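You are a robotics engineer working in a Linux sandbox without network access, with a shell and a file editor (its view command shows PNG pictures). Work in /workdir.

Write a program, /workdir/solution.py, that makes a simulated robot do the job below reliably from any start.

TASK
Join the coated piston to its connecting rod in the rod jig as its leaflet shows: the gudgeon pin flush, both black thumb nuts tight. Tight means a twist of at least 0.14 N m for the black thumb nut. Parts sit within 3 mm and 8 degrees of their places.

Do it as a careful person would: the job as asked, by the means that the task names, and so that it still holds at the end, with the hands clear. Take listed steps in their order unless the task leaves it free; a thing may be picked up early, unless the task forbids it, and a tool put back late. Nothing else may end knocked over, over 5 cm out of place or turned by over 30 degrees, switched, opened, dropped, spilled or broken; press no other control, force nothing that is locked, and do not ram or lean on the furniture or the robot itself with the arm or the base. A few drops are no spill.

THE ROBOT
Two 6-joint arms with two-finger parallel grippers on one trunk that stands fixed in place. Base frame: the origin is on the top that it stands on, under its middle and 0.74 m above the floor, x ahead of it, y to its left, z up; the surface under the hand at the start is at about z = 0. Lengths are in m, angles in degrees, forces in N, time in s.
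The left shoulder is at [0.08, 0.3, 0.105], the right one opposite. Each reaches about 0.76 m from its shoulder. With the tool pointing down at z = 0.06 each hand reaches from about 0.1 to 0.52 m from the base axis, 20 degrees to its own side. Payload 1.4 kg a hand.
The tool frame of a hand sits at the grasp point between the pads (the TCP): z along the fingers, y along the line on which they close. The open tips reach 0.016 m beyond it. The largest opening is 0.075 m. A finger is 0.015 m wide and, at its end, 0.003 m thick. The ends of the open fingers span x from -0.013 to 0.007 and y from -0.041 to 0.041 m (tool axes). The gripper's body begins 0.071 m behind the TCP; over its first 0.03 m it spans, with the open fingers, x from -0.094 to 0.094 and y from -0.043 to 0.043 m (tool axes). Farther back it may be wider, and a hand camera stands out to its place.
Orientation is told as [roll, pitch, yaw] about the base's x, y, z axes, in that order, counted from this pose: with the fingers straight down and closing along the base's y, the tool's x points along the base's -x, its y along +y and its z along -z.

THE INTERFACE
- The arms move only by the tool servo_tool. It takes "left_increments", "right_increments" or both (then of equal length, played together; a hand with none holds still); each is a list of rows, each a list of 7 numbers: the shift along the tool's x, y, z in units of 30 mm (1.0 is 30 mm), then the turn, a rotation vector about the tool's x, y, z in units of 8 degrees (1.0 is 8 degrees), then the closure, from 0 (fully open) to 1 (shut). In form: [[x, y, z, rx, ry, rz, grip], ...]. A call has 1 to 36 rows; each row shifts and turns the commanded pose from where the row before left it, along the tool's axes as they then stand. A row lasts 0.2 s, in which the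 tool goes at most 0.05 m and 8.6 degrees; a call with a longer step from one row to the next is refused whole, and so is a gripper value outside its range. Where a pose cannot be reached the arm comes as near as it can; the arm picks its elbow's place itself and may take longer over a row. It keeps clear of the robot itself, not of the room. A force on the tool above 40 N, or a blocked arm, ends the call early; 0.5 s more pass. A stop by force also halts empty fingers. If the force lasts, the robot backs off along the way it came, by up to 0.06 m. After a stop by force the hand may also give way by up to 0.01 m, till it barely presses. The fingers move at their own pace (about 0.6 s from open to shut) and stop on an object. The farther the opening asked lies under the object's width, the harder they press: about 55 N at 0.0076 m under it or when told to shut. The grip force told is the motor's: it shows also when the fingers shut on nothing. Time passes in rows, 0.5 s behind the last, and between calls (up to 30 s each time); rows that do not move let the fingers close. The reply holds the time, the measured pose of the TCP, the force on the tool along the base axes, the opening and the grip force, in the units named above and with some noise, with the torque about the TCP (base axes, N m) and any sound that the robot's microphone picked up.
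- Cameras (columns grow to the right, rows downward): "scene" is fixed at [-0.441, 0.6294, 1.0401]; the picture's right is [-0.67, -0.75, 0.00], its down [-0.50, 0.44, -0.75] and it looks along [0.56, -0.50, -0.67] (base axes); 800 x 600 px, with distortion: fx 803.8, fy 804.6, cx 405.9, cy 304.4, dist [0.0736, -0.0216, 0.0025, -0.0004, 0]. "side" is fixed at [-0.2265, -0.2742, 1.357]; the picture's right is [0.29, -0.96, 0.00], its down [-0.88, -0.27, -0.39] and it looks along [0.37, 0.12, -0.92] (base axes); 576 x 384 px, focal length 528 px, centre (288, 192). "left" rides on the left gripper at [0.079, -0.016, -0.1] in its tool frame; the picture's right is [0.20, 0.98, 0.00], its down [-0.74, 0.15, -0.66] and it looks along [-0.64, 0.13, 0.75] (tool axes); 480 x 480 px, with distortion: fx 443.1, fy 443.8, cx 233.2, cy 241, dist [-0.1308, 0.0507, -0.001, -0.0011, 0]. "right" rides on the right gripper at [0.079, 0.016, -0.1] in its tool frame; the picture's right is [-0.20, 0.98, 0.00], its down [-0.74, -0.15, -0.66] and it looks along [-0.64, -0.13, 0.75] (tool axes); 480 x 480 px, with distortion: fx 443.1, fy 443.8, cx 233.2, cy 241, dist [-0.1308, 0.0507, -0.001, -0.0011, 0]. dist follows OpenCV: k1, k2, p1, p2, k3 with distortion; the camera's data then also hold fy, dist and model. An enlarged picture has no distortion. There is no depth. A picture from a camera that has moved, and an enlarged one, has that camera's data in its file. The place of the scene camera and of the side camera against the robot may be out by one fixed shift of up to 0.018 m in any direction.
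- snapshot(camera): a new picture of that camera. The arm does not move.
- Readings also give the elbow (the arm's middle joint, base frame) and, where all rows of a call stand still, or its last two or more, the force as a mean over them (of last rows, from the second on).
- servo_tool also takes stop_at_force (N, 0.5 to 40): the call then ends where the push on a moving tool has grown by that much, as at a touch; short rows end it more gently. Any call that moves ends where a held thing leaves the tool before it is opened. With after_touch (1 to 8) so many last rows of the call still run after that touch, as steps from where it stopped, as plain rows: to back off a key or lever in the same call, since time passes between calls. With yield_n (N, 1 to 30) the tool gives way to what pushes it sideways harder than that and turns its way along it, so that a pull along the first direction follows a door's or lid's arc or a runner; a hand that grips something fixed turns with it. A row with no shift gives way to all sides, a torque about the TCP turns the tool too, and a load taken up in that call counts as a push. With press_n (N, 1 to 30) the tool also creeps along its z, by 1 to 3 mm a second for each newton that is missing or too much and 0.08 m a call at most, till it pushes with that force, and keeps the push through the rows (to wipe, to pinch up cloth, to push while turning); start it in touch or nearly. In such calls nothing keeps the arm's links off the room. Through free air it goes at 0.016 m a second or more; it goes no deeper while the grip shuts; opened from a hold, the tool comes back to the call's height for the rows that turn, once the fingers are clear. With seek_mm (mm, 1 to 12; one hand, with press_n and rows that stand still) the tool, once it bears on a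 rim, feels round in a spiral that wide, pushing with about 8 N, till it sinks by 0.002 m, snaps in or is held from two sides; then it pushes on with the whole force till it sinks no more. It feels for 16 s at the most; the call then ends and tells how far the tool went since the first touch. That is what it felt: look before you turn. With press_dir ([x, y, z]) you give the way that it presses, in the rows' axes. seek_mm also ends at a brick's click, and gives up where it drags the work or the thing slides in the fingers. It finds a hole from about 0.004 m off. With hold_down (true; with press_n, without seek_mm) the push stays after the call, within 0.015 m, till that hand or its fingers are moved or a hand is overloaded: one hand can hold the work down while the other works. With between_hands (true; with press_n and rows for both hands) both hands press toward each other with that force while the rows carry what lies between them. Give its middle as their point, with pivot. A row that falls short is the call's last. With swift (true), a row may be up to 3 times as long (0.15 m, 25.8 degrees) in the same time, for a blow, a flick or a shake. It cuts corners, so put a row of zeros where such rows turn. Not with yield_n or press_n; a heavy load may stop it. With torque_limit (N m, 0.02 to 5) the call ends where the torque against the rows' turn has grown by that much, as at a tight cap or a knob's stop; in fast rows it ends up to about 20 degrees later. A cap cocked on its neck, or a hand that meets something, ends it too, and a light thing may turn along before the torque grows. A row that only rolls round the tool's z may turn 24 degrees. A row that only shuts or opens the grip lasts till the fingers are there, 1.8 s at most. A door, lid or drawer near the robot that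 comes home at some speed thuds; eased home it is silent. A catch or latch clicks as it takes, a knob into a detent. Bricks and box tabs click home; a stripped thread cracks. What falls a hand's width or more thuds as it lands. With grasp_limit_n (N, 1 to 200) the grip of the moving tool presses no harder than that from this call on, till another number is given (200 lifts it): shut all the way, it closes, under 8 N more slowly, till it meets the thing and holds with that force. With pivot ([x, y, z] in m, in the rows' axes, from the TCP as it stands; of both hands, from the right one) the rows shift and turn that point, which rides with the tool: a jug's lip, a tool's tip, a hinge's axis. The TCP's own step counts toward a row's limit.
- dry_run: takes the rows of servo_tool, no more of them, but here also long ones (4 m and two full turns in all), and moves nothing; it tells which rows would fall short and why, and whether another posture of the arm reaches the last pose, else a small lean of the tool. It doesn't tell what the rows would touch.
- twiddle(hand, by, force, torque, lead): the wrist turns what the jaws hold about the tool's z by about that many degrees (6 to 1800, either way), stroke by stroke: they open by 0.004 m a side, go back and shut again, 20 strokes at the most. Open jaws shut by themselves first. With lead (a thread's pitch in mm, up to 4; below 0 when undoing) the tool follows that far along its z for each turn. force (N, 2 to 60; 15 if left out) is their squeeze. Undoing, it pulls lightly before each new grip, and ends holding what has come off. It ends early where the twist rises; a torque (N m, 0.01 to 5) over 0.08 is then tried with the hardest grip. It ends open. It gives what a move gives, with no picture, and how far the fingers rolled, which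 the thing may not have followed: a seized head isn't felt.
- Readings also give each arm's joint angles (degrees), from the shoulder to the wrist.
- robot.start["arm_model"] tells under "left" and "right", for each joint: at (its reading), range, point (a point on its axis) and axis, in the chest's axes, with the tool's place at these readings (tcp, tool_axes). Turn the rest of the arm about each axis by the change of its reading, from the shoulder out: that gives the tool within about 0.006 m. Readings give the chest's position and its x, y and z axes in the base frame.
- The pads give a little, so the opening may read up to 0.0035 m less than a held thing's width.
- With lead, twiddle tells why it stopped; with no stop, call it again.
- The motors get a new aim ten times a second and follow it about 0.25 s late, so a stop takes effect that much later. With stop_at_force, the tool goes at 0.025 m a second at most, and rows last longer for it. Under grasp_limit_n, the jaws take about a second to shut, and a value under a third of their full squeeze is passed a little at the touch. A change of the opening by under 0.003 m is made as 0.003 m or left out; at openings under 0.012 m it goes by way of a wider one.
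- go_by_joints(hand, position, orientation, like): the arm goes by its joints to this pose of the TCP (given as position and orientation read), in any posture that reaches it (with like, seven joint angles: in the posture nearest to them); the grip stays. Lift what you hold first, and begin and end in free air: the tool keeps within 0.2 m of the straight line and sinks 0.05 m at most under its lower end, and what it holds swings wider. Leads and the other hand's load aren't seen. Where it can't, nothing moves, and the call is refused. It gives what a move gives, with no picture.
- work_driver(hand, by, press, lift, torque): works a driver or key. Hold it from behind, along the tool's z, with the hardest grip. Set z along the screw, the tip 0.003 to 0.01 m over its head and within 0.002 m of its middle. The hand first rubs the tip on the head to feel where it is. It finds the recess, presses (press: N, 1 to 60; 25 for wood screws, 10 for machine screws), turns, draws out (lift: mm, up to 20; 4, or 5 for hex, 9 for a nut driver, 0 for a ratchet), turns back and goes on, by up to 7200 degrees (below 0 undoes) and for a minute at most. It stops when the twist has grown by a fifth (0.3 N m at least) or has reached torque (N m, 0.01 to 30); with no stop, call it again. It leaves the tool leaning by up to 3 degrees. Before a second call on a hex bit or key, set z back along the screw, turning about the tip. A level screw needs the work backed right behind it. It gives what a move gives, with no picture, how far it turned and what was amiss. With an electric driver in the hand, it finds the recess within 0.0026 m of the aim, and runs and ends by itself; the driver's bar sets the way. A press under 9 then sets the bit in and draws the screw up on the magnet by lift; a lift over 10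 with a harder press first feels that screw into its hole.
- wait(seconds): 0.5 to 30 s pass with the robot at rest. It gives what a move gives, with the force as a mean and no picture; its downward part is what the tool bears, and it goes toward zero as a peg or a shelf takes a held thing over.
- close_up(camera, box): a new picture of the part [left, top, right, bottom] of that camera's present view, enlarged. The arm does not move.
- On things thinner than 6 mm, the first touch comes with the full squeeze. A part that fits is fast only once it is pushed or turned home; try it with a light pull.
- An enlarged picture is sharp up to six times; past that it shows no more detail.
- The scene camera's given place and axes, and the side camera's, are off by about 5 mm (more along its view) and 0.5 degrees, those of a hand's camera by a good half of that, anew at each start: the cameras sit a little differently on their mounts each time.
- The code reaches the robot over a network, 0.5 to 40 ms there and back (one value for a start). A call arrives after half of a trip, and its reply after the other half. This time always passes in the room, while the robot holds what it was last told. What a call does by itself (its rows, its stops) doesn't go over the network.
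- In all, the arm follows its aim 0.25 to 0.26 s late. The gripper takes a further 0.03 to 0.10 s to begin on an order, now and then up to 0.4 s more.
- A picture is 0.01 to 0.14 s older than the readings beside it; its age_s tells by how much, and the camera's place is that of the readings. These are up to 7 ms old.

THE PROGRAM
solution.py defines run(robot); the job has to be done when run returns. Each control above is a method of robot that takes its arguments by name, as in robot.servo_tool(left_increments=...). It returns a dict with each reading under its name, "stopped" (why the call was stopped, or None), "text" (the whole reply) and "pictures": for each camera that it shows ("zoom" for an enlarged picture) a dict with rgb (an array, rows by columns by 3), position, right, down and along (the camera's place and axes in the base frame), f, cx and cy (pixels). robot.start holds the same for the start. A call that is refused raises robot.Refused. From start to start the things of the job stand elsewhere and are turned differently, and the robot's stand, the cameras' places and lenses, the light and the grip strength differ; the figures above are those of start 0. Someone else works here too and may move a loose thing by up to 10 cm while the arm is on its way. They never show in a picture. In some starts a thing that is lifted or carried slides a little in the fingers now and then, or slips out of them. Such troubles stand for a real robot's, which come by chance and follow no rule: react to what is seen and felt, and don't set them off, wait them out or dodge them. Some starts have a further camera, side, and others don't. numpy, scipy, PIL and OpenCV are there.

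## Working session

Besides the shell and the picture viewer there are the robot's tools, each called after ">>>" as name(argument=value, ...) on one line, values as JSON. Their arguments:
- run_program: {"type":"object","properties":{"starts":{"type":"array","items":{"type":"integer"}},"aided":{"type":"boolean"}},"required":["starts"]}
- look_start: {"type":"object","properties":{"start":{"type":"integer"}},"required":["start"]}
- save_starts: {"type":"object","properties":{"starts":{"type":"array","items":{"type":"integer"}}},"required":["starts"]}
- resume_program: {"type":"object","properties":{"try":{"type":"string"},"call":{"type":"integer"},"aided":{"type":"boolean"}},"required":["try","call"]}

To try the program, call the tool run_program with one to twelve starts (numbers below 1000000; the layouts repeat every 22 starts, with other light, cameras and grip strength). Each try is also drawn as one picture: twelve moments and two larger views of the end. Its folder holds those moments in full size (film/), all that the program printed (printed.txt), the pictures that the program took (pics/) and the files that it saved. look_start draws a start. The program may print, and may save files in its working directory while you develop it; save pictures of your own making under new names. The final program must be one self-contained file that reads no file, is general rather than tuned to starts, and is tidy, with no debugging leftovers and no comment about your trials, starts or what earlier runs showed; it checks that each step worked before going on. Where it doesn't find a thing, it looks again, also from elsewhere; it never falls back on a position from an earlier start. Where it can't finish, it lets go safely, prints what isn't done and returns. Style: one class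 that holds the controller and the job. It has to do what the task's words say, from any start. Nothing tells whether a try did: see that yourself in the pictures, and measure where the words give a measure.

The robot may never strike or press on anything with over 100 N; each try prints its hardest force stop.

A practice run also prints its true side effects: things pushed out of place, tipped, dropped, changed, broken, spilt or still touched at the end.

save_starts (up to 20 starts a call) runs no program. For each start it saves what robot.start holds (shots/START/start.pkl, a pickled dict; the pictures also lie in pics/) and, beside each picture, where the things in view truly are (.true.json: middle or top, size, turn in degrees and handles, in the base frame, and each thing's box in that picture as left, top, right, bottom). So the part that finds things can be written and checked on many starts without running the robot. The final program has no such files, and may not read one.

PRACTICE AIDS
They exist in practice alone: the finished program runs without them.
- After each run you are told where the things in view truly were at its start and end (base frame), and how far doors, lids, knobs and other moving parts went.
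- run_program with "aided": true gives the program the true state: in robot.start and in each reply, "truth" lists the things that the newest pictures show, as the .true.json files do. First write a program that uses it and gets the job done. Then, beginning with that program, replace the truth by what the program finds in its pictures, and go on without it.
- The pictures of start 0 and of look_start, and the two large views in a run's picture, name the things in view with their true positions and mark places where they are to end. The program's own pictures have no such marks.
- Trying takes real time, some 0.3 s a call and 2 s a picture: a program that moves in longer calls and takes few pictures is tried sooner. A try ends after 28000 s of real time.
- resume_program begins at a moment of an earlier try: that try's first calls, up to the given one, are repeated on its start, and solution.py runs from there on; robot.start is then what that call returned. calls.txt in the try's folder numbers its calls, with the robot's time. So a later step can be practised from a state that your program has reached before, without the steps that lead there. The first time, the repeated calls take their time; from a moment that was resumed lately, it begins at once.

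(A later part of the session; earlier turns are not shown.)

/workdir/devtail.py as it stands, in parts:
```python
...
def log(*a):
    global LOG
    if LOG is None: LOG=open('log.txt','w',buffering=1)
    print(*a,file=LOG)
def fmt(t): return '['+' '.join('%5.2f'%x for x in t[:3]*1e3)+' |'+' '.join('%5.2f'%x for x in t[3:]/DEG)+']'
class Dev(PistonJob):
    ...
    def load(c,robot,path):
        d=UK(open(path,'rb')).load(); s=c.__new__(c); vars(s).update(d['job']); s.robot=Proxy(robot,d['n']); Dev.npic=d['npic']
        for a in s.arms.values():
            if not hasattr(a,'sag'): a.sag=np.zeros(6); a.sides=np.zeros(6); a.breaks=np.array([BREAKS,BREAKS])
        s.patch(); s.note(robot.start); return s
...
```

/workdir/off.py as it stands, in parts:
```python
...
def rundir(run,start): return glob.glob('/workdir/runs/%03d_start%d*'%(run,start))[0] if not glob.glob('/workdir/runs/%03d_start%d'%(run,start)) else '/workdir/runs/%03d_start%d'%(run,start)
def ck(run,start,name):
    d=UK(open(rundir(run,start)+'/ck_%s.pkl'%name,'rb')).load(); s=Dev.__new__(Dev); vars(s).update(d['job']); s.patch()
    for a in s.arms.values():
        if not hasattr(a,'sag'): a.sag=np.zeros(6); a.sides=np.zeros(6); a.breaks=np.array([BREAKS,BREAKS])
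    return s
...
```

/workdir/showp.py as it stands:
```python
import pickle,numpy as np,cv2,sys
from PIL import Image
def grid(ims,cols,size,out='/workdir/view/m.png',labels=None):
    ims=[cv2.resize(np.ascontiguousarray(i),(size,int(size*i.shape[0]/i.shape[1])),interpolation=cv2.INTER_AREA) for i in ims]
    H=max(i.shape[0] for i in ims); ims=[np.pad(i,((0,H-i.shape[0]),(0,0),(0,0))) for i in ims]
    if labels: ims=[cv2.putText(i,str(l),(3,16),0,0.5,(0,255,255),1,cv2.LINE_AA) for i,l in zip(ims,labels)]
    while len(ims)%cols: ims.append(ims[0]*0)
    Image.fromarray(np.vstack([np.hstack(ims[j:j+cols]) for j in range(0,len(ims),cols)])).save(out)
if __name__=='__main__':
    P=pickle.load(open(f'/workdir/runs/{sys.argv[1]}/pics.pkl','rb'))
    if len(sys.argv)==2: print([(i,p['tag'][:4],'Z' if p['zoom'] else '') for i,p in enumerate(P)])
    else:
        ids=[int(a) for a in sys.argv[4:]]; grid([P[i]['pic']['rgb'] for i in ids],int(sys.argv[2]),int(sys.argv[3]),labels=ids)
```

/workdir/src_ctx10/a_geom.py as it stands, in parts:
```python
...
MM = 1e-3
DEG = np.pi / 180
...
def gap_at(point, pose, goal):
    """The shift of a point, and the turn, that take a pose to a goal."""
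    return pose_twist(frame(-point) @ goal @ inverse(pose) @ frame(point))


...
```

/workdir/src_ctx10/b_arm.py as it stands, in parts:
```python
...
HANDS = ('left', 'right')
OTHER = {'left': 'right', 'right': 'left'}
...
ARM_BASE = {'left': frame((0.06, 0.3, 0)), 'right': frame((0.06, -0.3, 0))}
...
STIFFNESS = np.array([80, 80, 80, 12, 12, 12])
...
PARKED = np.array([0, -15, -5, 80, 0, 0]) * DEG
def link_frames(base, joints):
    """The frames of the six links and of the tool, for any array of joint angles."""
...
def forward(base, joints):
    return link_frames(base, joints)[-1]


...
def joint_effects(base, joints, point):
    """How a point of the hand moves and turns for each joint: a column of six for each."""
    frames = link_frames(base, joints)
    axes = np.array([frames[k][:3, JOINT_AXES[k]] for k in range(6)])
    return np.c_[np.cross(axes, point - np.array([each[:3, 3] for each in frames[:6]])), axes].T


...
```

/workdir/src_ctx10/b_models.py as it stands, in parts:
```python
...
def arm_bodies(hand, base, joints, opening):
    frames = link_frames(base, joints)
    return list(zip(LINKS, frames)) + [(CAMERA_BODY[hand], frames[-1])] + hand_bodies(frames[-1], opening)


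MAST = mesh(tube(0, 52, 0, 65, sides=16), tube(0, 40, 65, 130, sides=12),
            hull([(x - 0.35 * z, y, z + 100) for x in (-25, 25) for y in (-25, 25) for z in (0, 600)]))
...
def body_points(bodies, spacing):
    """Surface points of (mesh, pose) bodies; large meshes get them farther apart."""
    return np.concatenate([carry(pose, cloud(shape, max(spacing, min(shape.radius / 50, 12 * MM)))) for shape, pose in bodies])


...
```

```bash
cd /workdir && sed -n 22,28p src/b_arm.py; python - <<'E'
from off import *
P=pickle.load(open(rundir(28,4)+'/pulses.pkl','rb'))
for i in list(range(764,779))+list(range(816,828)):
    h,b,c,a,n,r,br,q,k,F,M=P[i]
    T=forward(ARM_BASE[h],r); J=joint_effects(ARM_BASE[h],r,T[:3,3])
    tau=-J.T@np.r_[F,M]
    print(i,n,'rest-r',(a[-1]-r)/DEG,'implied',tau/STIFFNESS/DEG,'diff',(a[-1]-r-tau/STIFFNESS)/DEG)
E
```

```text
JUMPS = np.array([0.25, 0.17, 0.17, 0.12, 0.06, 0.4]) * DEG
BACKLASH = np.array([0.15, 0, 0, 0, 0, 0]) * DEG
PRELOAD = np.array([0.2, 0, 0, 0, 0, 0]) * DEG
MOST_SAG = np.array([0.9, 1, 1.2, 1.5, 1, 1]) * DEG
STIFFNESS = np.array([80, 80, 80, 12, 12, 12])
JOINT_SETS = np.array(list(product((0, 1), repeat=6)))[1:]

764 4 rest-r [ 0.11 -1.48  0.59 -0.08  0.06 -0.14] implied [ 0.31 -0.81 -0.49 -0.39  1.74 -0.15] diff [-0.2  -0.67  1.09  0.31 -1.68  0.01]
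765 2 rest-r [-0.   -1.27  1.53 -0.23 -0.05 -0.22] implied [-0.48 -0.64 -1.23 -6.73 -0.07 -1.18] diff [ 0.48 -0.63  2.76  6.5   0.02  0.96]
766 4 rest-r [-0.01 -1.78  1.28 -0.1   0.01 -0.14] implied [ 0.45 -0.29  0.2   2.9   1.11  0.69] diff [-0.46 -1.49  1.08 -2.99 -1.1  -0.83]
767 4 rest-r [-0.43 -1.03  2.01 -1.31  0.08 -0.12] implied [ 0.03  0.03  0.06  0.27  0.03 -0.11] diff [-0.47 -1.06  1.95 -1.58  0.04 -0.01]
768 7 rest-r [ 0.28 -1.17  1.54 -1.5   0.14 -0.31] implied [ 0.79 -0.    0.32  2.23  1.58  0.5 ] diff [-0.51 -1.16  1.23 -3.73 -1.44 -0.81]
769 4 rest-r [-0.21 -0.8   1.86 -0.77  0.14 -0.46] implied [ 0.12  0.53  0.43  0.96 -0.51  0.05] diff [-0.33 -1.33  1.43 -1.73  0.65 -0.51]
770 4 rest-r [-0.48 -0.79  1.23 -0.26 -0.05 -0.18] implied [-0.24  0.09  0.15  0.81 -0.25  0.36] diff [-0.25 -0.88  1.09 -1.07  0.2  -0.54]
771 4 rest-r [-0.45 -0.78  1.22 -0.52 -0.15 -0.16] implied [-0.3  -0.31 -0.77 -4.52 -0.34 -0.62] diff [-0.16 -0.48  1.99  4.    0.2   0.46]
772 2 rest-r [-0.41 -0.72  0.9   0.27  0.1  -0.18] implied [ 0.17 -0.29 -0.45 -2.07  0.86 -0.37] diff [-0.59 -0.43  1.35  2.34 -0.77  0.19]
773 2 rest-r [-0.41 -0.84  1.13 -0.43  0.09 -0.17] implied [-0.62 -0.79 -1.21 -5.85 -0.22 -1.  ] diff [ 0.22 -0.06  2.34  5.42  0.31  0.83]
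774 2 rest-r [-0.38 -0.75  1.05 -0.27  0.06 -0.16] implied [-0.72 -1.01 -1.62 -8.02 -0.61 -1.44] diff [0.35 0.26 2.67 7.74 0.68 1.28]
775 2 rest-r [-0.37 -0.8   1.55 -0.59  0.14 -0.15] implied [-0.9  -1.03 -1.71 -8.65 -0.55 -1.58] diff [0.52 0.24 3.26 8.06 0.69 1.43]
776 2 rest-r [-0.36 -1.23  1.7  -0.55  0.1  -0.15] implied [-0.65 -0.64 -1.21 -6.46 -0.39 -1.13] diff [ 0.29 -0.58  2.92  5.92  0.49  0.99]
777 4 rest-r [-0.38 -0.76  1.95 -0.86  0.1  -0.21] implied [-0.74 -0.67 -1.29 -7.21 -0.9  -1.46] diff [ 0.36 -0.09  3.24  6.35  1.    1.25]
778 18 rest-r [-0.44 -0.38  1.94 -0.94  0.12 -0.34] implied [ -1.09  -1.15  -2.12 -13.08  -0.25  -2.42] diff [ 0.65  0.77  4.06 12.14  0.38  2.07]
816 10 rest-r [-0.04 -1.05  2.24 -1.02  0.36 -0.34] implied [ -0.59  -1.19  -1.83 -10.71   0.8   -1.93] diff [ 0.55  0.14  4.07  9.69 -0.44  1.58]
817 4 rest-r [-0.42 -1.02  2.07 -1.14  0.26 -0.23] implied [ -1.02  -1.32  -1.85 -10.35  -0.1   -1.77] diff [0.6  0.3  3.92 9.21 0.37 1.54]
818 2 rest-r [-0.45 -1.23  4.23 -1.62  0.54 -0.23] implied [ -1.47  -0.8   -1.83 -13.15  -1.4   -2.44] diff [ 1.02 -0.43  6.06 11.53  1.94  2.21]
819 4 rest-r [-0.37 -1.66  4.66 -2.05  0.26 -0.27] implied [-0.69 -0.54 -1.04 -7.11 -0.6  -1.3 ] diff [ 0.32 -1.12  5.7   5.06  0.87  1.02]
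820 4 rest-r [-0.45 -1.89  5.35 -0.65  0.29 -0.25] implied [ -1.33  -0.94  -1.82 -12.57  -1.1   -1.89] diff [ 0.88 -0.96  7.17 11.92  1.39  1.64]
821 10 rest-r [-0.14 -2.11  2.85 -1.55  0.06 -0.03] implied [0.57 0.58 1.15 7.11 0.34 1.2 ] diff [-0.71 -2.69  1.69 -8.66 -0.27 -1.22]
822 2 rest-r [-0.2  -0.91  2.29 -1.78  0.35 -0.11] implied [-0.23 -0.73 -0.95 -4.98  0.41 -1.03] diff [ 0.03 -0.18  3.24  3.2  -0.06  0.93]
823 4 rest-r [ 0.05 -0.99  1.75 -0.61  0.16 -0.19] implied [-0.45 -1.14 -1.66 -8.91  0.93 -1.33] diff [ 0.51  0.15  3.41  8.3  -0.77  1.14]
824 2 rest-r [ 0.05 -1.04  2.96 -2.19  0.3  -0.09] implied [-0.25 -0.62 -1.13 -7.17  0.56 -1.41] diff [ 0.3  -0.42  4.09  4.98 -0.26  1.31]
825 4 rest-r [ 0.02 -0.98  2.97 -1.47  0.16 -0.02] implied [ -0.68  -0.81  -1.61 -10.19   0.06  -1.66] diff [ 0.7  -0.17  4.58  8.72  0.11  1.64]
826 4 rest-r [ 0.08 -1.07  2.96 -1.54  0.2   0.36] implied [ -0.7   -1.24  -1.98 -11.34   0.56  -1.91] diff [ 0.77  0.18  4.94  9.8  -0.36  2.27]
827 27 rest-r [ 0.53 -0.23  0.01  0.32 -0.23  0.68] implied [ 0.2  -0.23 -0.81 -3.75  0.93  0.44] diff [ 0.33  0.    0.82  4.08 -1.16  0.24]
```

```bash
cd /workdir && cat > t85.py <<'E'
from off import *
for s in map(int,sys.argv[2:]):
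    P=pickle.load(open(rundir(int(sys.argv[1]),s)+'/pulses.pkl','rb'))
    for hand in HANDS:
        rows=0; out=[]
        for i,p in enumerate(P):
            h,b,c,a,n,r,br,q,k,F,M=p
            if h!=hand: continue
            if c is None: rows=0
            rows+=n
            if n>8 and k is None and np.abs(r-PARKED).max()<8*DEG:
                T=forward(ARM_BASE[h],r); g=gap_at(T[:3,3],T,forward(ARM_BASE[h],a[-1])); out.append('%5d %s'%(rows,fmt(g)))
        print(s,hand); print('\n'.join(out[::max(1,len(out)//7)]))
E
python t85.py 28 4 16 19
```

```text
4 left
  255 [-3.38  0.58  1.34 | 0.32  0.00 -0.01]
 1007 [-1.55  0.64 -4.46 |-0.11  0.64  0.40]
 1126 [-4.19  2.90  1.56 | 0.18 -0.38 -0.23]
 1309 [-3.75  0.88  2.41 | 0.17 -0.39 -0.25]
 1470 [-5.09  2.32  2.63 | 0.30 -0.23 -0.38]
 1575 [-2.01  1.25 -2.20 | 0.42  0.61 -0.06]
 1756 [-1.73  1.38 -0.93 | 0.01  0.14 -0.11]
 2023 [-1.93  2.13  0.35 | 0.17  0.08 -0.17]
4 right
  224 [ 1.78 -1.92 -2.98 |-0.23  1.04  0.11]
  484 [ 3.14 -0.58 -0.89 |-0.13  0.54  0.14]
  559 [ 3.82 -0.69 -1.63 |-0.21  0.61  0.49]
 1011 [ 3.02 -0.82 -2.55 | 0.42  1.05 -0.36]
 3407 [ 0.47  0.22  2.40 |-0.26 -0.52  0.30]
 3451 [ 0.11 -0.39  1.25 |-0.10 -0.44  0.29]
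 3480 [ 3.76 -0.79 -0.64 |-0.28  0.07  0.33]
 3524 [ 3.20 -0.97 -3.56 | 0.46  0.65 -0.40]
 3569 [ 4.09 -0.37 -1.94 | 0.34  0.20 -0.00]
 3636 [ 2.01  0.54 -3.06 |-0.16  0.35  0.45]
   56 [-1.58  0.51  2.48 | 0.10 -0.49 -0.29]
   96 [-1.53 -1.70  1.75 | 0.04 -0.57  0.26]
  330 [-1.93  0.02  1.08 | 0.22 -0.20 -0.25]
16 left
  272 [ 1.16  3.09 -1.60 | 0.18  0.59  0.16]
  387 [ 1.51  1.72 -0.51 | 0.16  0.68  0.04]
  858 [-0.24  3.52 -1.82 |-0.30  1.08  0.25]
 1030 [ 1.17  1.21 -1.20 |-0.54  0.85 -0.08]
 1185 [ 1.03  2.23 -0.71 |-0.13  0.93  0.22]
 1313 [ 3.06  2.50 -2.31 |-0.55  1.01 -0.11]
 1447 [ 1.61  2.06 -0.40 |-0.65  0.75 -0.17]
 1569 [ 3.41  5.67 -2.36 |-0.67  0.69 -0.29]
 1681 [ 3.85  6.04 -3.35 |-1.57  0.81 -0.64]
16 right
  262 [-1.08  0.21  2.38 | 0.01 -0.35 -0.18]
  808 [ 2.62 -1.34 -0.48 |-0.20  0.85  0.28]
 1276 [ 3.88  0.24 -1.77 | 0.01  0.75 -0.10]
 4321 [-7.86 -0.78  7.67 |-0.15 -0.01 -0.31]
 4356 [-11.62 -0.23  9.42 |-0.44 -0.22  0.76]
 5087 [ 1.10  0.04 -3.60 |-0.26  1.07  0.24]
19 left
  253 [ 3.13  2.29  0.20 | 0.41  0.16 -0.08]
  712 [ 2.52  1.01  0.74 | 0.18  0.39  0.27]
  935 [ 1.40 -0.93  2.32 | 0.33  0.08 -0.15]
 1083 [-2.31  0.25  1.66 | 0.44 -0.37  0.00]
 1271 [ 1.46  0.17  1.96 |-0.02 -0.24  0.46]
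 1406 [-0.29 -0.57  1.51 | 0.23 -0.50 -0.26]
 1563 [ 3.76  0.93  3.47 |-0.27 -0.99 -0.10]
19 right
  175 [ 2.18 -0.72 -2.86 | 0.22  0.52 -0.30]
  988 [ 0.25 -3.21 -1.16 |-0.08  0.48 -0.02]
  140 [ 0.01 -1.23 -1.60 | 0.29  0.90 -0.24]
 3426 [ 1.00 -1.11 -1.67 |-0.01  0.68 -0.31]
```

```bash
cd /workdir && grep -c "out of reach" runs/02[5-8]_start*/log.txt | grep -v ":0"; grep -v '^$' src/b_models.py | cut -c1-170 | sed -n 1,70p; cat > t86.py <<'E'
from off import *
j=ck(28,4,'far_nut')
P=pickle.load(open(rundir(28,4)+'/pulses.pkl','rb'))
for i,p in enumerate(P):
    h,b,c,a,n,r,br,q,k,F,M=p
    if i>len(P)-14:
        T=forward(ARM_BASE[h],r); G=forward(ARM_BASE[h],a[-1]); fr=link_frames(ARM_BASE[h],r)
        print(i,h,n,c is None,(r/DEG).round(),(a[-1]/DEG).round(),T[:3,3]*1e3,G[:3,3]*1e3,T[:3,2],T[:3,0],'wrist',fr[3][:3,3]*1e3,F)
E
python t86.py | cut -c1-250
```

```text
runs/027_start11/log.txt:1
runs/027_start12/log.txt:3
runs/027_start14/log.txt:4
runs/028_start14/log.txt:2
runs/028_start19/log.txt:4
runs/028_start4/log.txt:3
# z, back x, front x, inner y, outer y at the back, outer y at the front, in the tool's axes
FINGER = [(15.3, -6.4, 4.2, 0.0, 3.0, 3.0), (2.3, -20.1, 4.9, 0.5, 3.9, 4.9), (-12.9, -32.3, 5.6, 1.1, 5.5, 6.9),
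          (-38.0, -52.5, 6.7, 2.0, 12.8, 16.0), (-56.8, -70.0, 7.6, 2.7, 23.8, 23.8),
          (-63.9, -88.0, 7.9, 2.9, 23.8, 23.8)]
def finger(side):
    sections = [[(back, side * inner, z), (front, side * inner, z), (front, side * front_y, z), (back, side * back_y, z)]
                for z, back, front, inner, back_y, front_y in FINGER]
    return mesh(sweep(np.array(sections), [(0, 0), (1, 0), (1, 1), (0, 1)]))
FINGERS = {side: finger(side) for side in (-1, 1)}
PALM = mesh(block(-94, 6, -42, 42, -84, -64), block(-94, -40, -25, 25, -102, -84))
CAMERA_BODY = {hand: mesh(block(68, 101, side * 16 - 15, side * 16 + 15, -122, -89), block(-15, 70, -12, 12, -130, -108))
               for hand, side in zip(HANDS, (-1, 1))}
HAND_CORNERS = {hand: np.r_[PALM.points, CAMERA_BODY[hand].points] for hand in HANDS}
LINKS = [mesh(tube(0, 42, 0, 70, sides=12), block(-25, 55, -45, 45, 70, 140)),
         mesh(block(-30, 30, -42, 42, -30, 295)),
         mesh(prism([(-35, -30), (25, -35), (85, 35), (275, 35), (275, 88), (35, 88), (-35, 20)], -40, 40)),
         mesh(block(-30, 106, -33, 33, -33, 33), block(42, 106, -33, 33, 33, 85)),
         mesh(tube(0, 31, -30, 84, axis='x', sides=12))]
def hand_bodies(tool, opening):
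    return [(FINGERS[side], tool @ frame((0, side * opening / 2, 0))) for side in (-1, 1)] + [(PALM, tool)]
def arm_bodies(hand, base, joints, opening):
    frames = link_frames(base, joints)
    return list(zip(LINKS, frames)) + [(CAMERA_BODY[hand], frames[-1])] + hand_bodies(frames[-1], opening)
MAST = mesh(tube(0, 52, 0, 65, sides=16), tube(0, 40, 65, 130, sides=12),
            hull([(x - 0.35 * z, y, z + 100) for x in (-25, 25) for y in (-25, 25) for z in (0, 600)]))
BASE_PLATE = mesh(block(-37, 37, -100, 100, 0, 5))
LINK_POINTS = {k: surface_points(LINKS[k], 22 * MM) for k in (1, 2, 3, 4)}
LINK_POINTS[1] = LINK_POINTS[1][LINK_POINTS[1][:, 2] > 0.06]
def cloud(shape, spacing):
    if spacing not in shape.clouds:
        shape.clouds[spacing] = surface_points(shape, spacing)
    return shape.clouds[spacing]
def body_points(bodies, spacing):
    """Surface points of (mesh, pose) bodies; large meshes get them farther apart."""
    return np.concatenate([carry(pose, cloud(shape, max(spacing, min(shape.radius / 50, 12 * MM)))) for shape, pose in bodies])
def distance_field(points, limit):
    """A function that tells how far any points are from the nearest of these, divided by a caution, up to a limit."""
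    tree = cKDTree(points, balanced_tree=False)
    @cache
    def cells_near(reach):
        low, near = points.min(0) - 2.5 * reach, np.zeros((np.ptp(points, axis=0) / reach).astype(int) + 6, bool)
        near[tuple(((points - low) / reach).astype(int).T)] = True
        return low, maximum_filter(near, 3)
    def distances(others, caution=1):
        reach = caution * limit
        low, near = cells_near(reach)
        cells = np.moveaxis(((others - low) / reach).astype(int), -1, 0)
        close, found = near.ravel()[np.ravel_multi_index(cells, near.shape, mode='clip')], np.full(others.shape[:-1], reach)
        found[close] = np.minimum(tree.query(others[close], distance_upper_bound=reach)[0], reach)
        return found / caution
    return distances
975 right 11 False [113. -14.  61.  43. -34. -67.] [113. -14.  60.  44. -34. -67.] [ 118.75 -113.63   33.77] [ 117.44 -112.42   36.48] [ 0.51  0.21 -0.83] [ 0.86 -0.06  0.51] wrist [  -4.68 -145.52  223.33] [-1.8, 1.2, -2.5]
976 right 5 False [113. -12.  62.  41. -34. -67.] [114. -13.  62.  42. -34. -67.] [ 118.   -113.97   26.61] [ 115.12 -111.66   29.23] [ 0.52  0.21 -0.83] [ 0.85 -0.05  0.52] wrist [  -5.72 -145.26  216.1 ] [-0.8, 2.0, -2.6]
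977 right 2 False [113. -12.  62.  41. -34. -67.] [114. -12.  61.  41. -34. -67.] [ 117.19 -112.79   25.95] [ 114.45 -111.34   27.09] [ 0.52  0.21 -0.83] [ 0.85 -0.05  0.52] wrist [  -7.26 -143.68  214.85] [-0.8, 1.0, -1.7]
978 right 4 False [113. -12.  62.  41. -34. -67.] [113. -12.  61.  41. -33. -67.] [ 117.81 -112.43   24.91] [ 116.61 -111.16   25.91] [ 0.51  0.2  -0.83] [ 0.86 -0.06  0.51] wrist [  -5.52 -142.9   215.03] [-1.4, -0.5, -1.4]
979 right 4 False [113. -12.  62.  41. -33. -67.] [113. -12.  61.  41. -33. -66.] [ 117.88 -112.62   25.13] [ 116.38 -111.53   25.95] [ 0.51  0.2  -0.83] [ 0.86 -0.06  0.51] wrist [  -5.46 -142.85  215.31] [-1.1, -0.8, -1.3]
980 right 2 False [113. -11.  61.  41. -34. -67.] [113. -12.  61.  41. -33. -66.] [ 117.86 -112.49   25.09] [ 116.85 -111.2    26.37] [ 0.52  0.2  -0.83] [ 0.86 -0.06  0.51] wrist [  -5.98 -141.69  215.08] [-0.6, -0.1, -1.7]
981 right 2 False [113. -12.  61.  41. -34. -67.] [113. -12.  61.  41. -34. -66.] [ 118.06 -112.72   25.11] [ 117.02 -111.18   26.29] [ 0.52  0.2  -0.83] [ 0.86 -0.06  0.51] wrist [  -5.66 -142.49  215.04] [0.0, -1.8, -1.0]
982 right 2 False [113. -11.  61.  41. -34. -67.] [113. -12.  61.  41. -33. -66.] [ 117.94 -112.41   25.05] [ 116.97 -111.23   26.36] [ 0.52  0.2  -0.83] [ 0.85 -0.06  0.52] wrist [  -6.06 -141.51  214.9 ] [-1.9, 3.0, -1.3]
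983 right 2 False [113. -12.  62.  41. -34. -67.] [113. -12.  61.  41. -34. -66.] [ 118.62 -112.64   25.05] [ 117.1  -111.08   26.26] [ 0.52  0.2  -0.83] [ 0.86 -0.07  0.51] wrist [  -5.03 -143.15  214.8 ] [-1.2, -0.5, -1.4]
984 right 2 False [113. -12.  62.  41. -34. -67.] [113. -12.  61.  41. -33. -66.] [ 118.06 -112.44   24.96] [ 117.02 -111.46   26.36] [ 0.51  0.21 -0.83] [ 0.86 -0.07  0.51] wrist [  -5.04 -143.34  215.16] [-1.0, 0.7, -1.6]
985 right 3 False [113. -12.  62.  41. -34. -67.] [113. -12.  61.  41. -33. -66.] [ 118.22 -112.6    25.25] [ 117.02 -111.46   26.36] [ 0.51  0.21 -0.83] [ 0.86 -0.07  0.51] wrist [  -4.9  -143.33  215.47] [-1.1, 0.2, -1.7]
986 right 18 False [121. -16.  54.  58. -33. -57.] [122. -16.  54.  57. -33. -56.] [  94.18 -120.98   66.7 ] [  92.76 -121.57   65.07] [ 0.51  0.22 -0.83] [ 0.86 -0.07  0.51] wrist [ -31.47 -149.3   256.57] [0.8, 1.8, 1.1]
987 right 32 False [  0. -15.  -6.  82.  -0.   1.] [  0. -15.  -6.  82.   0.   1.] [ 298.54 -297.26  272.14] [ 296.6  -297.24  273.22] [ 0.49  0.   -0.87] [-0.87  0.01 -0.49] wrist [ 219.63 -298.62  503.33] [2.2, 1.0, -0.5]
```

```bash
cd /workdir && cat > t86.py <<'E'
from t67 import *
import glob
for run,s in ((27,11),(27,12),(27,14),(28,14),(28,19),(28,4)):
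    P=pickle.load(open(rundir(run,s)+'/pulses.pkl','rb'))
    for i,p in enumerate(P[:-1]):
        h,b,c,a,n,r,br,q,k,F,M=p
        nxt=[x for x in P[i+1:i+60] if x[0]==h][:1]
        if nxt and nxt[0][2] is None and k!='nut_' and not (k is None and abs(n-20)<12 and np.abs(a[-1]-b)[5]>40*DEG and np.abs(a[-1]-b)[0]<10*DEG):
            T=forward(ARM_BASE[h],r); G=forward(ARM_BASE[h],a[-1]); fr=link_frames(ARM_BASE[h],r)
            print(run,s,i,h[0],n,k,(r/DEG).round(),'->',(a[-1]/DEG).round(),(T[:3,3]*1e3).round(),(G[:3,3]*1e3).round(),'wrist',(fr[3][:3,3]*1e3).round())
E
python t86.py | cut -c1-230; grep -B2 -A1 "out of reach" runs/028_start19/log.txt | cut -c1-150
```

```text
27 11 286 l 4 pin [-75.  69. -72.  83.  34.  18.] -> [-75.  69. -71.  82.  34.  19.] [ 293. -159.   68.] [ 293. -160.   62.] wrist [ 194. -188.  277.]
27 12 28 r 8 None [ 79. -22.  51.  63. -12. 100.] -> [ 78. -21.  53.  61. -12. 100.] [  83. -141.   36.] [  86. -139.   28.] wrist [  91. -137.  282.]
27 12 29 r 4 None [ 79. -21.  52.  62. -12. 100.] -> [ 79. -21.  53.  60. -13. 100.] [  84. -140.   32.] [  86. -139.   25.] wrist [  91. -136.  278.]
27 12 30 r 4 None [ 79. -21.  53.  61. -12. 100.] -> [ 79. -21.  53.  60. -12. 100.] [  84. -141.   28.] [  86. -138.   26.] wrist [  92. -138.  274.]
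27 14 615 l 28 None [-84.  30.  -2.  43.  55. -87.] -> [-85.  31.  -3.  43.  55. -88.] [ 217. -148.   75.] [ 213. -152.   70.] wrist [ 99. -95. 270.]
27 14 616 l 4 None [-84.  30.  -2.  43.  55. -88.] -> [-85.  31.  -3.  43.  55. -88.] [ 217. -148.   75.] [ 213. -152.   70.] wrist [ 99. -96. 270.]
27 14 617 l 4 None [-84.  30.  -2.  43.  55. -88.] -> [-85.  31.  -3.  43.  55. -88.] [ 217. -148.   75.] [ 213. -152.   70.] wrist [ 99. -96. 270.]
27 14 618 l 4 None [-84.  30.  -2.  43.  55. -88.] -> [-85.  31.  -3.  43.  55. -88.] [ 217. -148.   75.] [ 213. -152.   70.] wrist [100. -96. 270.]
28 14 782 r 5 nut [ 64.  19.  17.  25. -27.  42.] -> [ 63.  19.  17.  24. -28.  42.] [292.  59.  38.] [299.  58.  42.] wrist [210.   5. 260.]
28 19 307 r 4 pin [ 67.  16.  19.  39. -24. -27.] -> [ 66.  16.  18.  40. -27. -26.] [277. -16.  47.] [285. -17.  53.] wrist [189.   0. 266.]
28 19 308 r 4 pin [ 67.  16.  19.  39. -25. -27.] -> [ 66.  16.  18.  40. -27. -26.] [278. -17.  47.] [285. -17.  53.] wrist [190.   0. 267.]
28 19 315 r 2 pin [ 67.  16.  19.  39. -27. -26.] -> [ 67.  15.  19.  39. -27. -26.] [281. -16.  48.] [282. -14.  55.] wrist [188.   2. 265.]
28 19 316 r 6 pin [ 66.  16.  20.  40. -26. -26.] -> [ 65.  15.  20.  40. -26. -26.] [283. -27.  48.] [286. -25.  53.] wrist [194.  -4. 265.]
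28 4 938 r 12 nut [110. -22.  59.  54. -36. -96.] -> [109. -18.  64.  44. -36. -98.] [ 131. -108.   67.] [ 133. -107.   38.] wrist [   7. -157.  250.]
28 4 939 r 13 nut [110. -22.  60.  52. -36. -97.] -> [109. -17.  65.  41. -36. -98.] [ 131. -107.   63.] [ 133. -107.   30.] wrist [   8. -157.  247.]
  #159 r [-2.17 64.71 -2.42 |-0.37  0.98  0.09]  jig 72/231 0.1 pin 63/207 0.3
  #160 l [-4.22 64.43 -2.09 | 0.16  0.88  2.43]  jig 62/546 3.2 cup 71/81 2.5 pis 68/452 2.3 rod 59/142 1.6 pin 66/152 1.8
  STOPPED right None ['right hand out of reach, approached as far as the arm can']
  settle False 1 4.9 -> [ 3.87  0.19  1.71 |-0.14 -0.72 -2.37] F [-0.4, 0.0, -0.1]
  #161 r [-4.07 64.36 -1.85 | 0.15  0.95  2.43]  jig 72/231 0.3 pin 63/207 0.5
  #162 l [-3.87 64.36 -1.93 | 0.24  0.94  2.30]  jig 57/556 0.2 cup 52/31 1.3 pis 63/432 0.5 rod 55/147 7.4 pin 65/144 0.5
  STOPPED right None ['right hand out of reach, approached as far as the arm can']
  settle False 2 4.5 -> [ 3.45  0.41  1.32 |-0.19 -0.75 -2.23] F [-1.1, -1.3, -1.4]
  #163 r [-3.53 64.04 -1.30 | 0.17  0.79  2.23]  jig 65/284 0.4 pin 61/204 0.2
  #164 l [-3.28 64.02 -1.39 | 0.24  0.70  2.14]  jig 59/557 0.3 cup 54/30 0.4 pis 65/427 0.2 rod 57/149 3.6 pin 64/143 1.0
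  STOPPED right None ['right hand out of reach, approached as far as the arm can']
  settle True 8 3.8 -> [-0.17  0.22  0.23 |-0.51  1.35 -0.51] F [-0.9, -1.7, 0.7]
  #165 r [ 0.70 63.66  0.69 | 0.61 -1.31  0.43]  jig 73/271 1.0 pin 60/204 0.4
  #166 l [ 0.64 63.80  0.45 | 0.28 -1.23  0.92]  jig 60/597 0.4 cup 69/68 1.5 pis 67/413 0.3 rod 59/159 1.2 pin 65/157 1.0
  STOPPED right None ['right hand out of reach, approached as far as the arm can']
  #167 r [-0.63 53.36  0.00 |-0.63 -0.28 -0.25]  jig 60/306 1.0 pin 69/95 4.4
```

```bash
cd /workdir && cat > t87.py <<'E'
from t67 import *
names=['l0','upper','fore','wrist','flange','cam','f1','f2','palm']
for run,s,i in ((27,11,286),(27,12,29),(27,14,616),(28,14,782),(28,19,307),(28,19,316),(28,4,939)):
    P=pickle.load(open(rundir(run,s)+'/pulses.pkl','rb'))
    h=P[i][0]; o=OTHER[h]; r=P[i][5]; ro=[x for x in P[:i] if x[0]==o][-1][5]
    A=arm_bodies(h,ARM_BASE[h],r,.03); B=arm_bodies(o,ARM_BASE[o],ro,.03)
    O=dict(zip(['o_'+n for n in names],B)); O['mast']=(MAST,np.eye(4)); O['own0']=A[0]; O['own1']=A[1]
    out=sorted((round(cKDTree(body_points([b],8*MM)).query(body_points([a],8*MM))[0].min()*1e3),n,m) for m,b in O.items() for n,a in list(zip(names,A))[1:] if not (m[:3]=='own' and n in('upper','fore')))
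    print(run,s,h,(ro/DEG).round(),out[:5])
E
python t87.py; grep -rn "out of reach" runs/028_start19/calls.txt | head -3; sed -n 1,3p runs/028_start19/calls.txt | cut -c1-200
```

```text
27 11 left [ -1. -15.  -7.  83.   1.   5.] [(30, 'fore', 'o_cam'), (34, 'wrist', 'o_cam'), (47, 'wrist', 'o_f2'), (58, 'fore', 'o_f2'), (58, 'fore', 'o_palm')]
27 12 right [  2. -14.  -6.  78.  -4.   0.] [(31, 'cam', 'mast'), (56, 'palm', 'own0'), (58, 'f1', 'own1'), (58, 'palm', 'own1'), (59, 'f1', 'own0')]
27 14 left [  25.    8.    3.   77.    8. -109.] [(24, 'wrist', 'o_upper'), (43, 'cam', 'o_l0'), (49, 'cam', 'o_upper'), (58, 'palm', 'o_palm'), (62, 'f1', 'o_palm')]
28 14 right [-88.   3.  38.  -9.  59.  51.] [(9, 'wrist', 'o_palm'), (12, 'wrist', 'o_f2'), (16, 'wrist', 'o_cam'), (21, 'fore', 'o_palm'), (22, 'flange', 'o_cam')]
28 19 right [-24.   9.  12.  60. -46. 100.] [(18, 'wrist', 'o_palm'), (23, 'wrist', 'o_f1'), (36, 'palm', 'o_f1'), (40, 'f1', 'o_f1'), (56, 'wrist', 'o_flange')]
28 19 right [-24.   9.  12.  60. -46. 100.] [(19, 'wrist', 'o_palm'), (22, 'wrist', 'o_f1'), (31, 'palm', 'o_f1'), (36, 'f1', 'o_f1'), (55, 'wrist', 'o_flange')]
28 4 right [  0. -16.  -5.  78.  -2.  -4.] [(30, 'wrist', 'mast'), (46, 'palm', 'own1'), (49, 'palm', 'own0'), (53, 'f2', 'own0'), (53, 'f2', 'own1')]
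1 1.0 s go_by_joints
2 3.9 s servo_tool
3 4.7 s go_by_joints
```

```bash
cd /workdir
cat > ctx.sh <<'E'
#!/bin/bash
# ctx.sh RUN START PATTERN NTH BEFORE AFTER
f=runs/$(printf %03d $1)_start$2/log.txt
n=$(grep -n -E "$3" $f | sed -n "${4}p" | cut -d: -f1)
sed -n "$((n-$5)),$((n+$6))p" $f | grep -v "^     " | sed -E "s/ (${DROP:-cup|xxx}) [0-9]+\/[0-9]+ [0-9.]+//g" | cut -c1-${W:-170}
E
chmod +x ctx.sh; DROP="cup|pis|pin|she|spo" ./ctx.sh 28 16 "TROUBLE" 1 22 10; echo; DROP="cup|pis|pin|she|spo" ./ctx.sh 28 6 "TROUBLE" 1 18 10
```

```text
  stroke True None q [13.8, 14.7, 0.0, 81.3, 82.7, 98.1, 64.3] lag [ 0.22 -0.78  0.78 -0.44  0.19  1.07] F [1.2, 0.7, 3.6] M [-0.06, 0.06, 0.09] w 0.0182 []
  grip right 30.0 -> 30.0 0.0
TURN False
  #441 l [ 1.79  2.19  0.29 | 0.37 -0.09 -1.07]  !spo 38/179 2.0 cap 54/230 1.5 nut 67/224 1.3 nut 47/39 1.5
  #442 r [ 1.62  2.07  0.20 | 0.61 -0.08 -1.19]  jig 61/149 0.9 !rod 32/86 1.6 cap 57/244 0.6 nut 75/247 1.1
  settle True 2 6.3 -> [-0.37  0.12  0.04 | 0.07 -0.41  0.01] F [0.5, 0.6, 2.5]
  grip right 0.0 -> 18.5 31.2
  stroke True None q [13.7, 14.5, 0.0, 81.7, 82.3, 98.3, 64.2] lag [ 0.19 -0.57  0.43 -0.15  0.31  1.12] F [-2.3, -0.6, 1.9] M [-0.05, 0.03, 0.08] w 0.0182 []
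  grip right 30.0 -> 30.0 0.1
TURN False
  #443 l [ 1.44  1.39  0.18 | 0.72 -0.15 -1.03]  !spo 39/143 2.8 cap 56/243 1.6 nut 64/226 0.8 nut 52/35 1.2
  #444 r [ 1.55  0.89  0.25 | 0.69 -0.03 -0.92]  jig 66/154 0.7 !rod 35/104 1.9 cap 55/276 1.2 nut 77/241 0.6
  settle False 1 7.7 -> [-4.38  0.07  5.26 | 0.12 -0.61  0.10] F [1.2, 0.4, 1.9]
  grip right 0.0 -> 18.5 31.3
  stroke True None q [13.7, 15.1, 0.0, 81.8, 82.3, 98.2, 63.3] lag [ 0.22 -1.23  0.31 -0.04  0.25  2.03] F [0.0, 0.6, 2.5] M [-0.1, 0.06, 0.25] w 0.0178 []
  grip right 30.0 -> 29.7 0.1
TURN False
  #445 l [ 1.38  0.61  0.48 | 0.59  0.13 -0.87]  !spo 38/162 2.4 cap 60/253 1.2 nut 68/229 0.7 nut 47/30 0.9
  #446 r [ 1.98  0.01  0.27 | 0.22  0.86 -1.45]  jig 58/152 2.8 !rod 32/86 1.7 cap 49/298 1.4 nut 74/244 1.2
  settle False 1 15.7 -> [ 0.50 -15.55  5.07 |-3.69 -1.28 -0.21] F [-2.0, 4.2, 1.0]
  grip right 0.0 -> 15.8 30.8
  grip right 30.0 -> 29.7 0.1
TROUBLE the nut is not between the fingers
REGROUP far nut
 watcher True az 165 el 52 d 198
 watcher True az 68 el 55 d 259
  #447 l [ 0.79  0.55  1.11 |-0.13  0.73 -1.37]  jig 64/258 1.3 rod 45/209 2.9 !spo 35/181 6.9 cap 65/192 1.6 nut 73/260 2.9
  #448 r [ 0.71  0.58  1.19 |-0.10  1.08 -0.64]  jig 60/211 1.4 !spo 31/94 5.8 cap 69/160 2.7 nut 72/61 5.0 nut 73/243 2.1
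regrouped; missing []
STROKE PLAN right 144 tilt 10 q [ 16.54  13.8   -8.14  80.8   10.42 -66.97  15.05  13.25  -7.21  74.36   0.62   3.3   13.72  13.82  -8.09  80.89  -8.08  67.59]
  grip right 30.0 -> 29.7 0.0
 watcher True az 55 el 4 d 283
  #449 l [ 0.71  0.51  1.12 |-0.44  1.13 -0.79]  jig 63/73 2.2 !rod 29/144 2.4 !she 25/68 3.3 cap 64/257 1.4 nut 76/129 1.2 nut 68/162 3.6

CHECKPOINT far nut call 1342 t 2123.2 cpu 323
GOOVER
 watcher True az 178 el 53 d 242
 watcher True az 136 el 56 d 235
  #440 l [ 0.13  0.09  0.15 |-0.23 -0.13 -0.84]  jig 64/354 2.6 rod 50/196 3.5 cap 58/261 0.5 nut 71/272 1.6
  #441 r [ 0.03  0.08  0.19 |-0.36 -0.04 -0.81]  jig 70/479 0.6 rod 64/89 1.2 cap 73/180 0.4 nut 70/84 2.0 nut 68/244 1.8
STROKE PLAN right 156 tilt 10 q [ 48.32  10.13  -4.44  80.69   9.5  -71.64  46.67   9.53  -3.49  73.51  -0.76   4.39  45.25  10.18  -4.51  81.23  -9.63  74.81]
  grip right 30.0 -> 29.9 0.1
 watcher True az 97 el 6 d 286
  #442 l [-0.16 -0.73  0.10 |-0.54 -0.46 -0.30]  jig 68/111 3.9 rod 45/155 3.0 cap 72/306 1.8 nut 72/199 1.4
  #443 r [-0.29 -0.20  0.24 |-0.69 -0.67 -0.31]  jig 68/178 1.7 rod 54/47 1.1 cap 63/218 0.9 nut 77/178 1.3
  settle False 1 19.3 -> [10.78  9.97 -11.92 | 1.55 -0.86  0.43] F [-4.0, -4.6, 9.4]
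  grip right 0.0 -> 0.0 21.1
  grip right 30.0 -> 29.7 0.0
TROUBLE the nut is not between the fingers
REGROUP near nut
 watcher True az -63 el 56 d 208
 watcher True az 123 el 56 d 207
  #444 l [-0.41  0.22  0.11 |-0.05 -0.38  0.19]  jig 68/243 1.1 rod 48/196 1.9 !pin 40/17 6.8 cap 55/239 0.6 nut 70/90 0.9 nut 70/270 1.1
  #445 r [-0.39  0.11  0.11 |-0.35 -0.72  0.70]  jig 63/243 1.4 cap 63/240 1.3 nut 50/32 6.5 nut 76/260 1.1
regrouped; missing []
STROKE PLAN right 174 tilt 5 q [ 51.66  10.49  -4.37  82.2    4.27 -80.4   47.34  14.15  -8.92  78.87  -0.53  -0.79  42.92  10.59  -4.61  82.11  -5.43  78.79]
  grip right 30.0 -> 29.9 0.0
 watcher True az 148 el 5 d 298
  #446 l [-0.34  0.30  0.15 |-0.20 -0.59  1.73]  jig 59/151 3.4 rod 58/190 4.7 cap 62/239 5.2 nut 64/83 3.6 nut 67/197 2.8
```

```bash
cd /workdir && export DROP="cup|pis|pin|she|spo"; ./ctx.sh 28 3 "TROUBLE.*jammed" 1 24 1; echo; ./ctx.sh 28 5 "TROUBLE.*jammed" 1 22 1
```

```text
CHECKPOINT cap call 858 t 1265.0 cpu 251
 open_up nut right 11.3 room 2.0 0s
PICK nut near nut right 18.0 at [ 443.08 -207.4     0.04] tilts [14, 14] tcp [-6.06 -1.62 21.95] z [ 0.25  0.07 -0.97] x [-0.93 -0.25 -0.26] way [0. 0. 1.] cpu 252
  grip right 30.0 -> 30.4 0.1
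  #360 r   jig 66/152 1.8 nut 73/257 2.2
  settle True 0 1.8 -> [-0.81 -1.32 -0.94 | 0.15  0.07  0.05] F [-2.9, -1.0, -0.8]
  #361 r   nut 74/241 0.5
  settle True 3 3.8 -> [ 0.25  0.20 -0.28 | 0.58 -0.36 -0.03] F [-4.1, -1.0, -0.6]
  #362 r   nut 78/234 0.3
  settle True 2 0.5 -> [ 0.10 -0.39 -0.35 | 0.08 -0.48 -0.11] F [-1.3, 1.0, -0.2]
  grip right 0.0 -> 19.2 16.6
  #363 r   nut 75/213 0.5
  #364 r [-1.29 -6.25 12.27 |-1.76  1.17  0.58]  jig 70/331 1.3 nut 72/209 0.1
 watcher True az 107 el 6 d 274
  #365 r [-1.16 -6.18 12.19 |-1.68  1.13  0.66]  jig 68/329 0.1 rod 48/189 0.5 cap 61/211 0.9 nut 70/211 0.2
  #366 l [-2.27 -6.47 12.72 |-2.37  1.45  0.11]  rod 58/121 4.2 cap 68/289 0.6 nut 57/66 7.4
 watcher True az 68 el 9 d 251
  #367 r [-2.07 -6.33 13.01 |-2.35  1.42  0.14]  jig 70/335 0.0 rod 48/180 0.1 cap 57/189 0.3 nut 72/211 0.2
  #368 l [-2.21 -6.31 13.24 |-2.25  1.09  0.33]  rod 59/98 4.1 cap 73/255 0.8 nut 68/86 1.7
 thread rod 13.600000000000001
TROUBLE the near nut has jammed
REGROUP near nut

 open_up nut right 11.2 room 2.0 0s
PICK nut far nut right 17.5 at [ 391.16 -483.78    0.07] tilts [14, 15] tcp [-6.27  0.   21.95] z [ 0.26  0.   -0.97] x [-0.97  0.   -0.26] way [0. 0. 1.] cpu 348
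  grip right 30.0 -> 29.7 0.1
  #503 r   nut 74/250 1.8
  settle True 2 2.5 -> [ 0.73 -0.15 -0.62 | 0.03  0.27 -0.36] F [-1.3, 0.7, -0.7]
  #504 r   nut 74/245 0.8
  settle True 4 3.6 -> [-0.09 -0.28 -0.00 |-0.23 -0.37 -0.13] F [-2.7, 0.8, -1.8]
  #505 r   nut 78/236 0.9
  settle True 3 0.9 -> [ 0.00 -0.46  0.07 |-0.07 -0.53 -0.18] F [-1.0, 0.6, -1.3]
  grip right 0.0 -> 19.2 16.5
  #506 r   nut 80/218 0.3
  #507 r [-2.01  1.59 19.92 | 0.23 -0.16  0.47]  jig 73/89 1.1 nut 79/215 0.2
 watcher True az 68 el 23 d 231
  #508 r [-1.84  1.71 20.56 | 0.31 -0.19  0.39]  jig 69/85 0.3 cap 64/184 1.6 nut 80/218 0.2
  #509 l [-1.97  1.33 20.99 | 0.24  0.43  0.60]  rod 48/73 2.2 cap 61/298 0.6 nut 67/64 2.5
  settle True 4 3.8 -> [-0.37 -0.20  0.56 | 0.21 -0.71 -0.44] F [-2.2, 0.4, -3.4]
  #510 r [ 0.27  0.76 17.18 |-0.22  0.78  0.54]  jig 70/100 0.7 cap 67/190 0.2 nut 79/217 0.0
  #511 l [ 0.16  0.72 17.26 |-0.23  0.83  0.55]  rod 46/110 1.1 cap 59/306 0.4 nut 73/65 1.9
 watcher True az 171 el 8 d 294
  #512 r [ 0.60  0.77 17.68 |-0.20  0.68  0.56]  jig 72/94 0.1 cap 68/190 0.1 nut 78/216 0.1
  #513 l [ 0.84  5.02 12.87 | 2.11  3.48  0.19]  !she 39/130 13.8 !cap 15/186 1.4 !nut 12/274 6.7 nut* 52/112 9.3
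 thread rod 13.600000000000001
TROUBLE the far nut has jammed
REGROUP far nut
```

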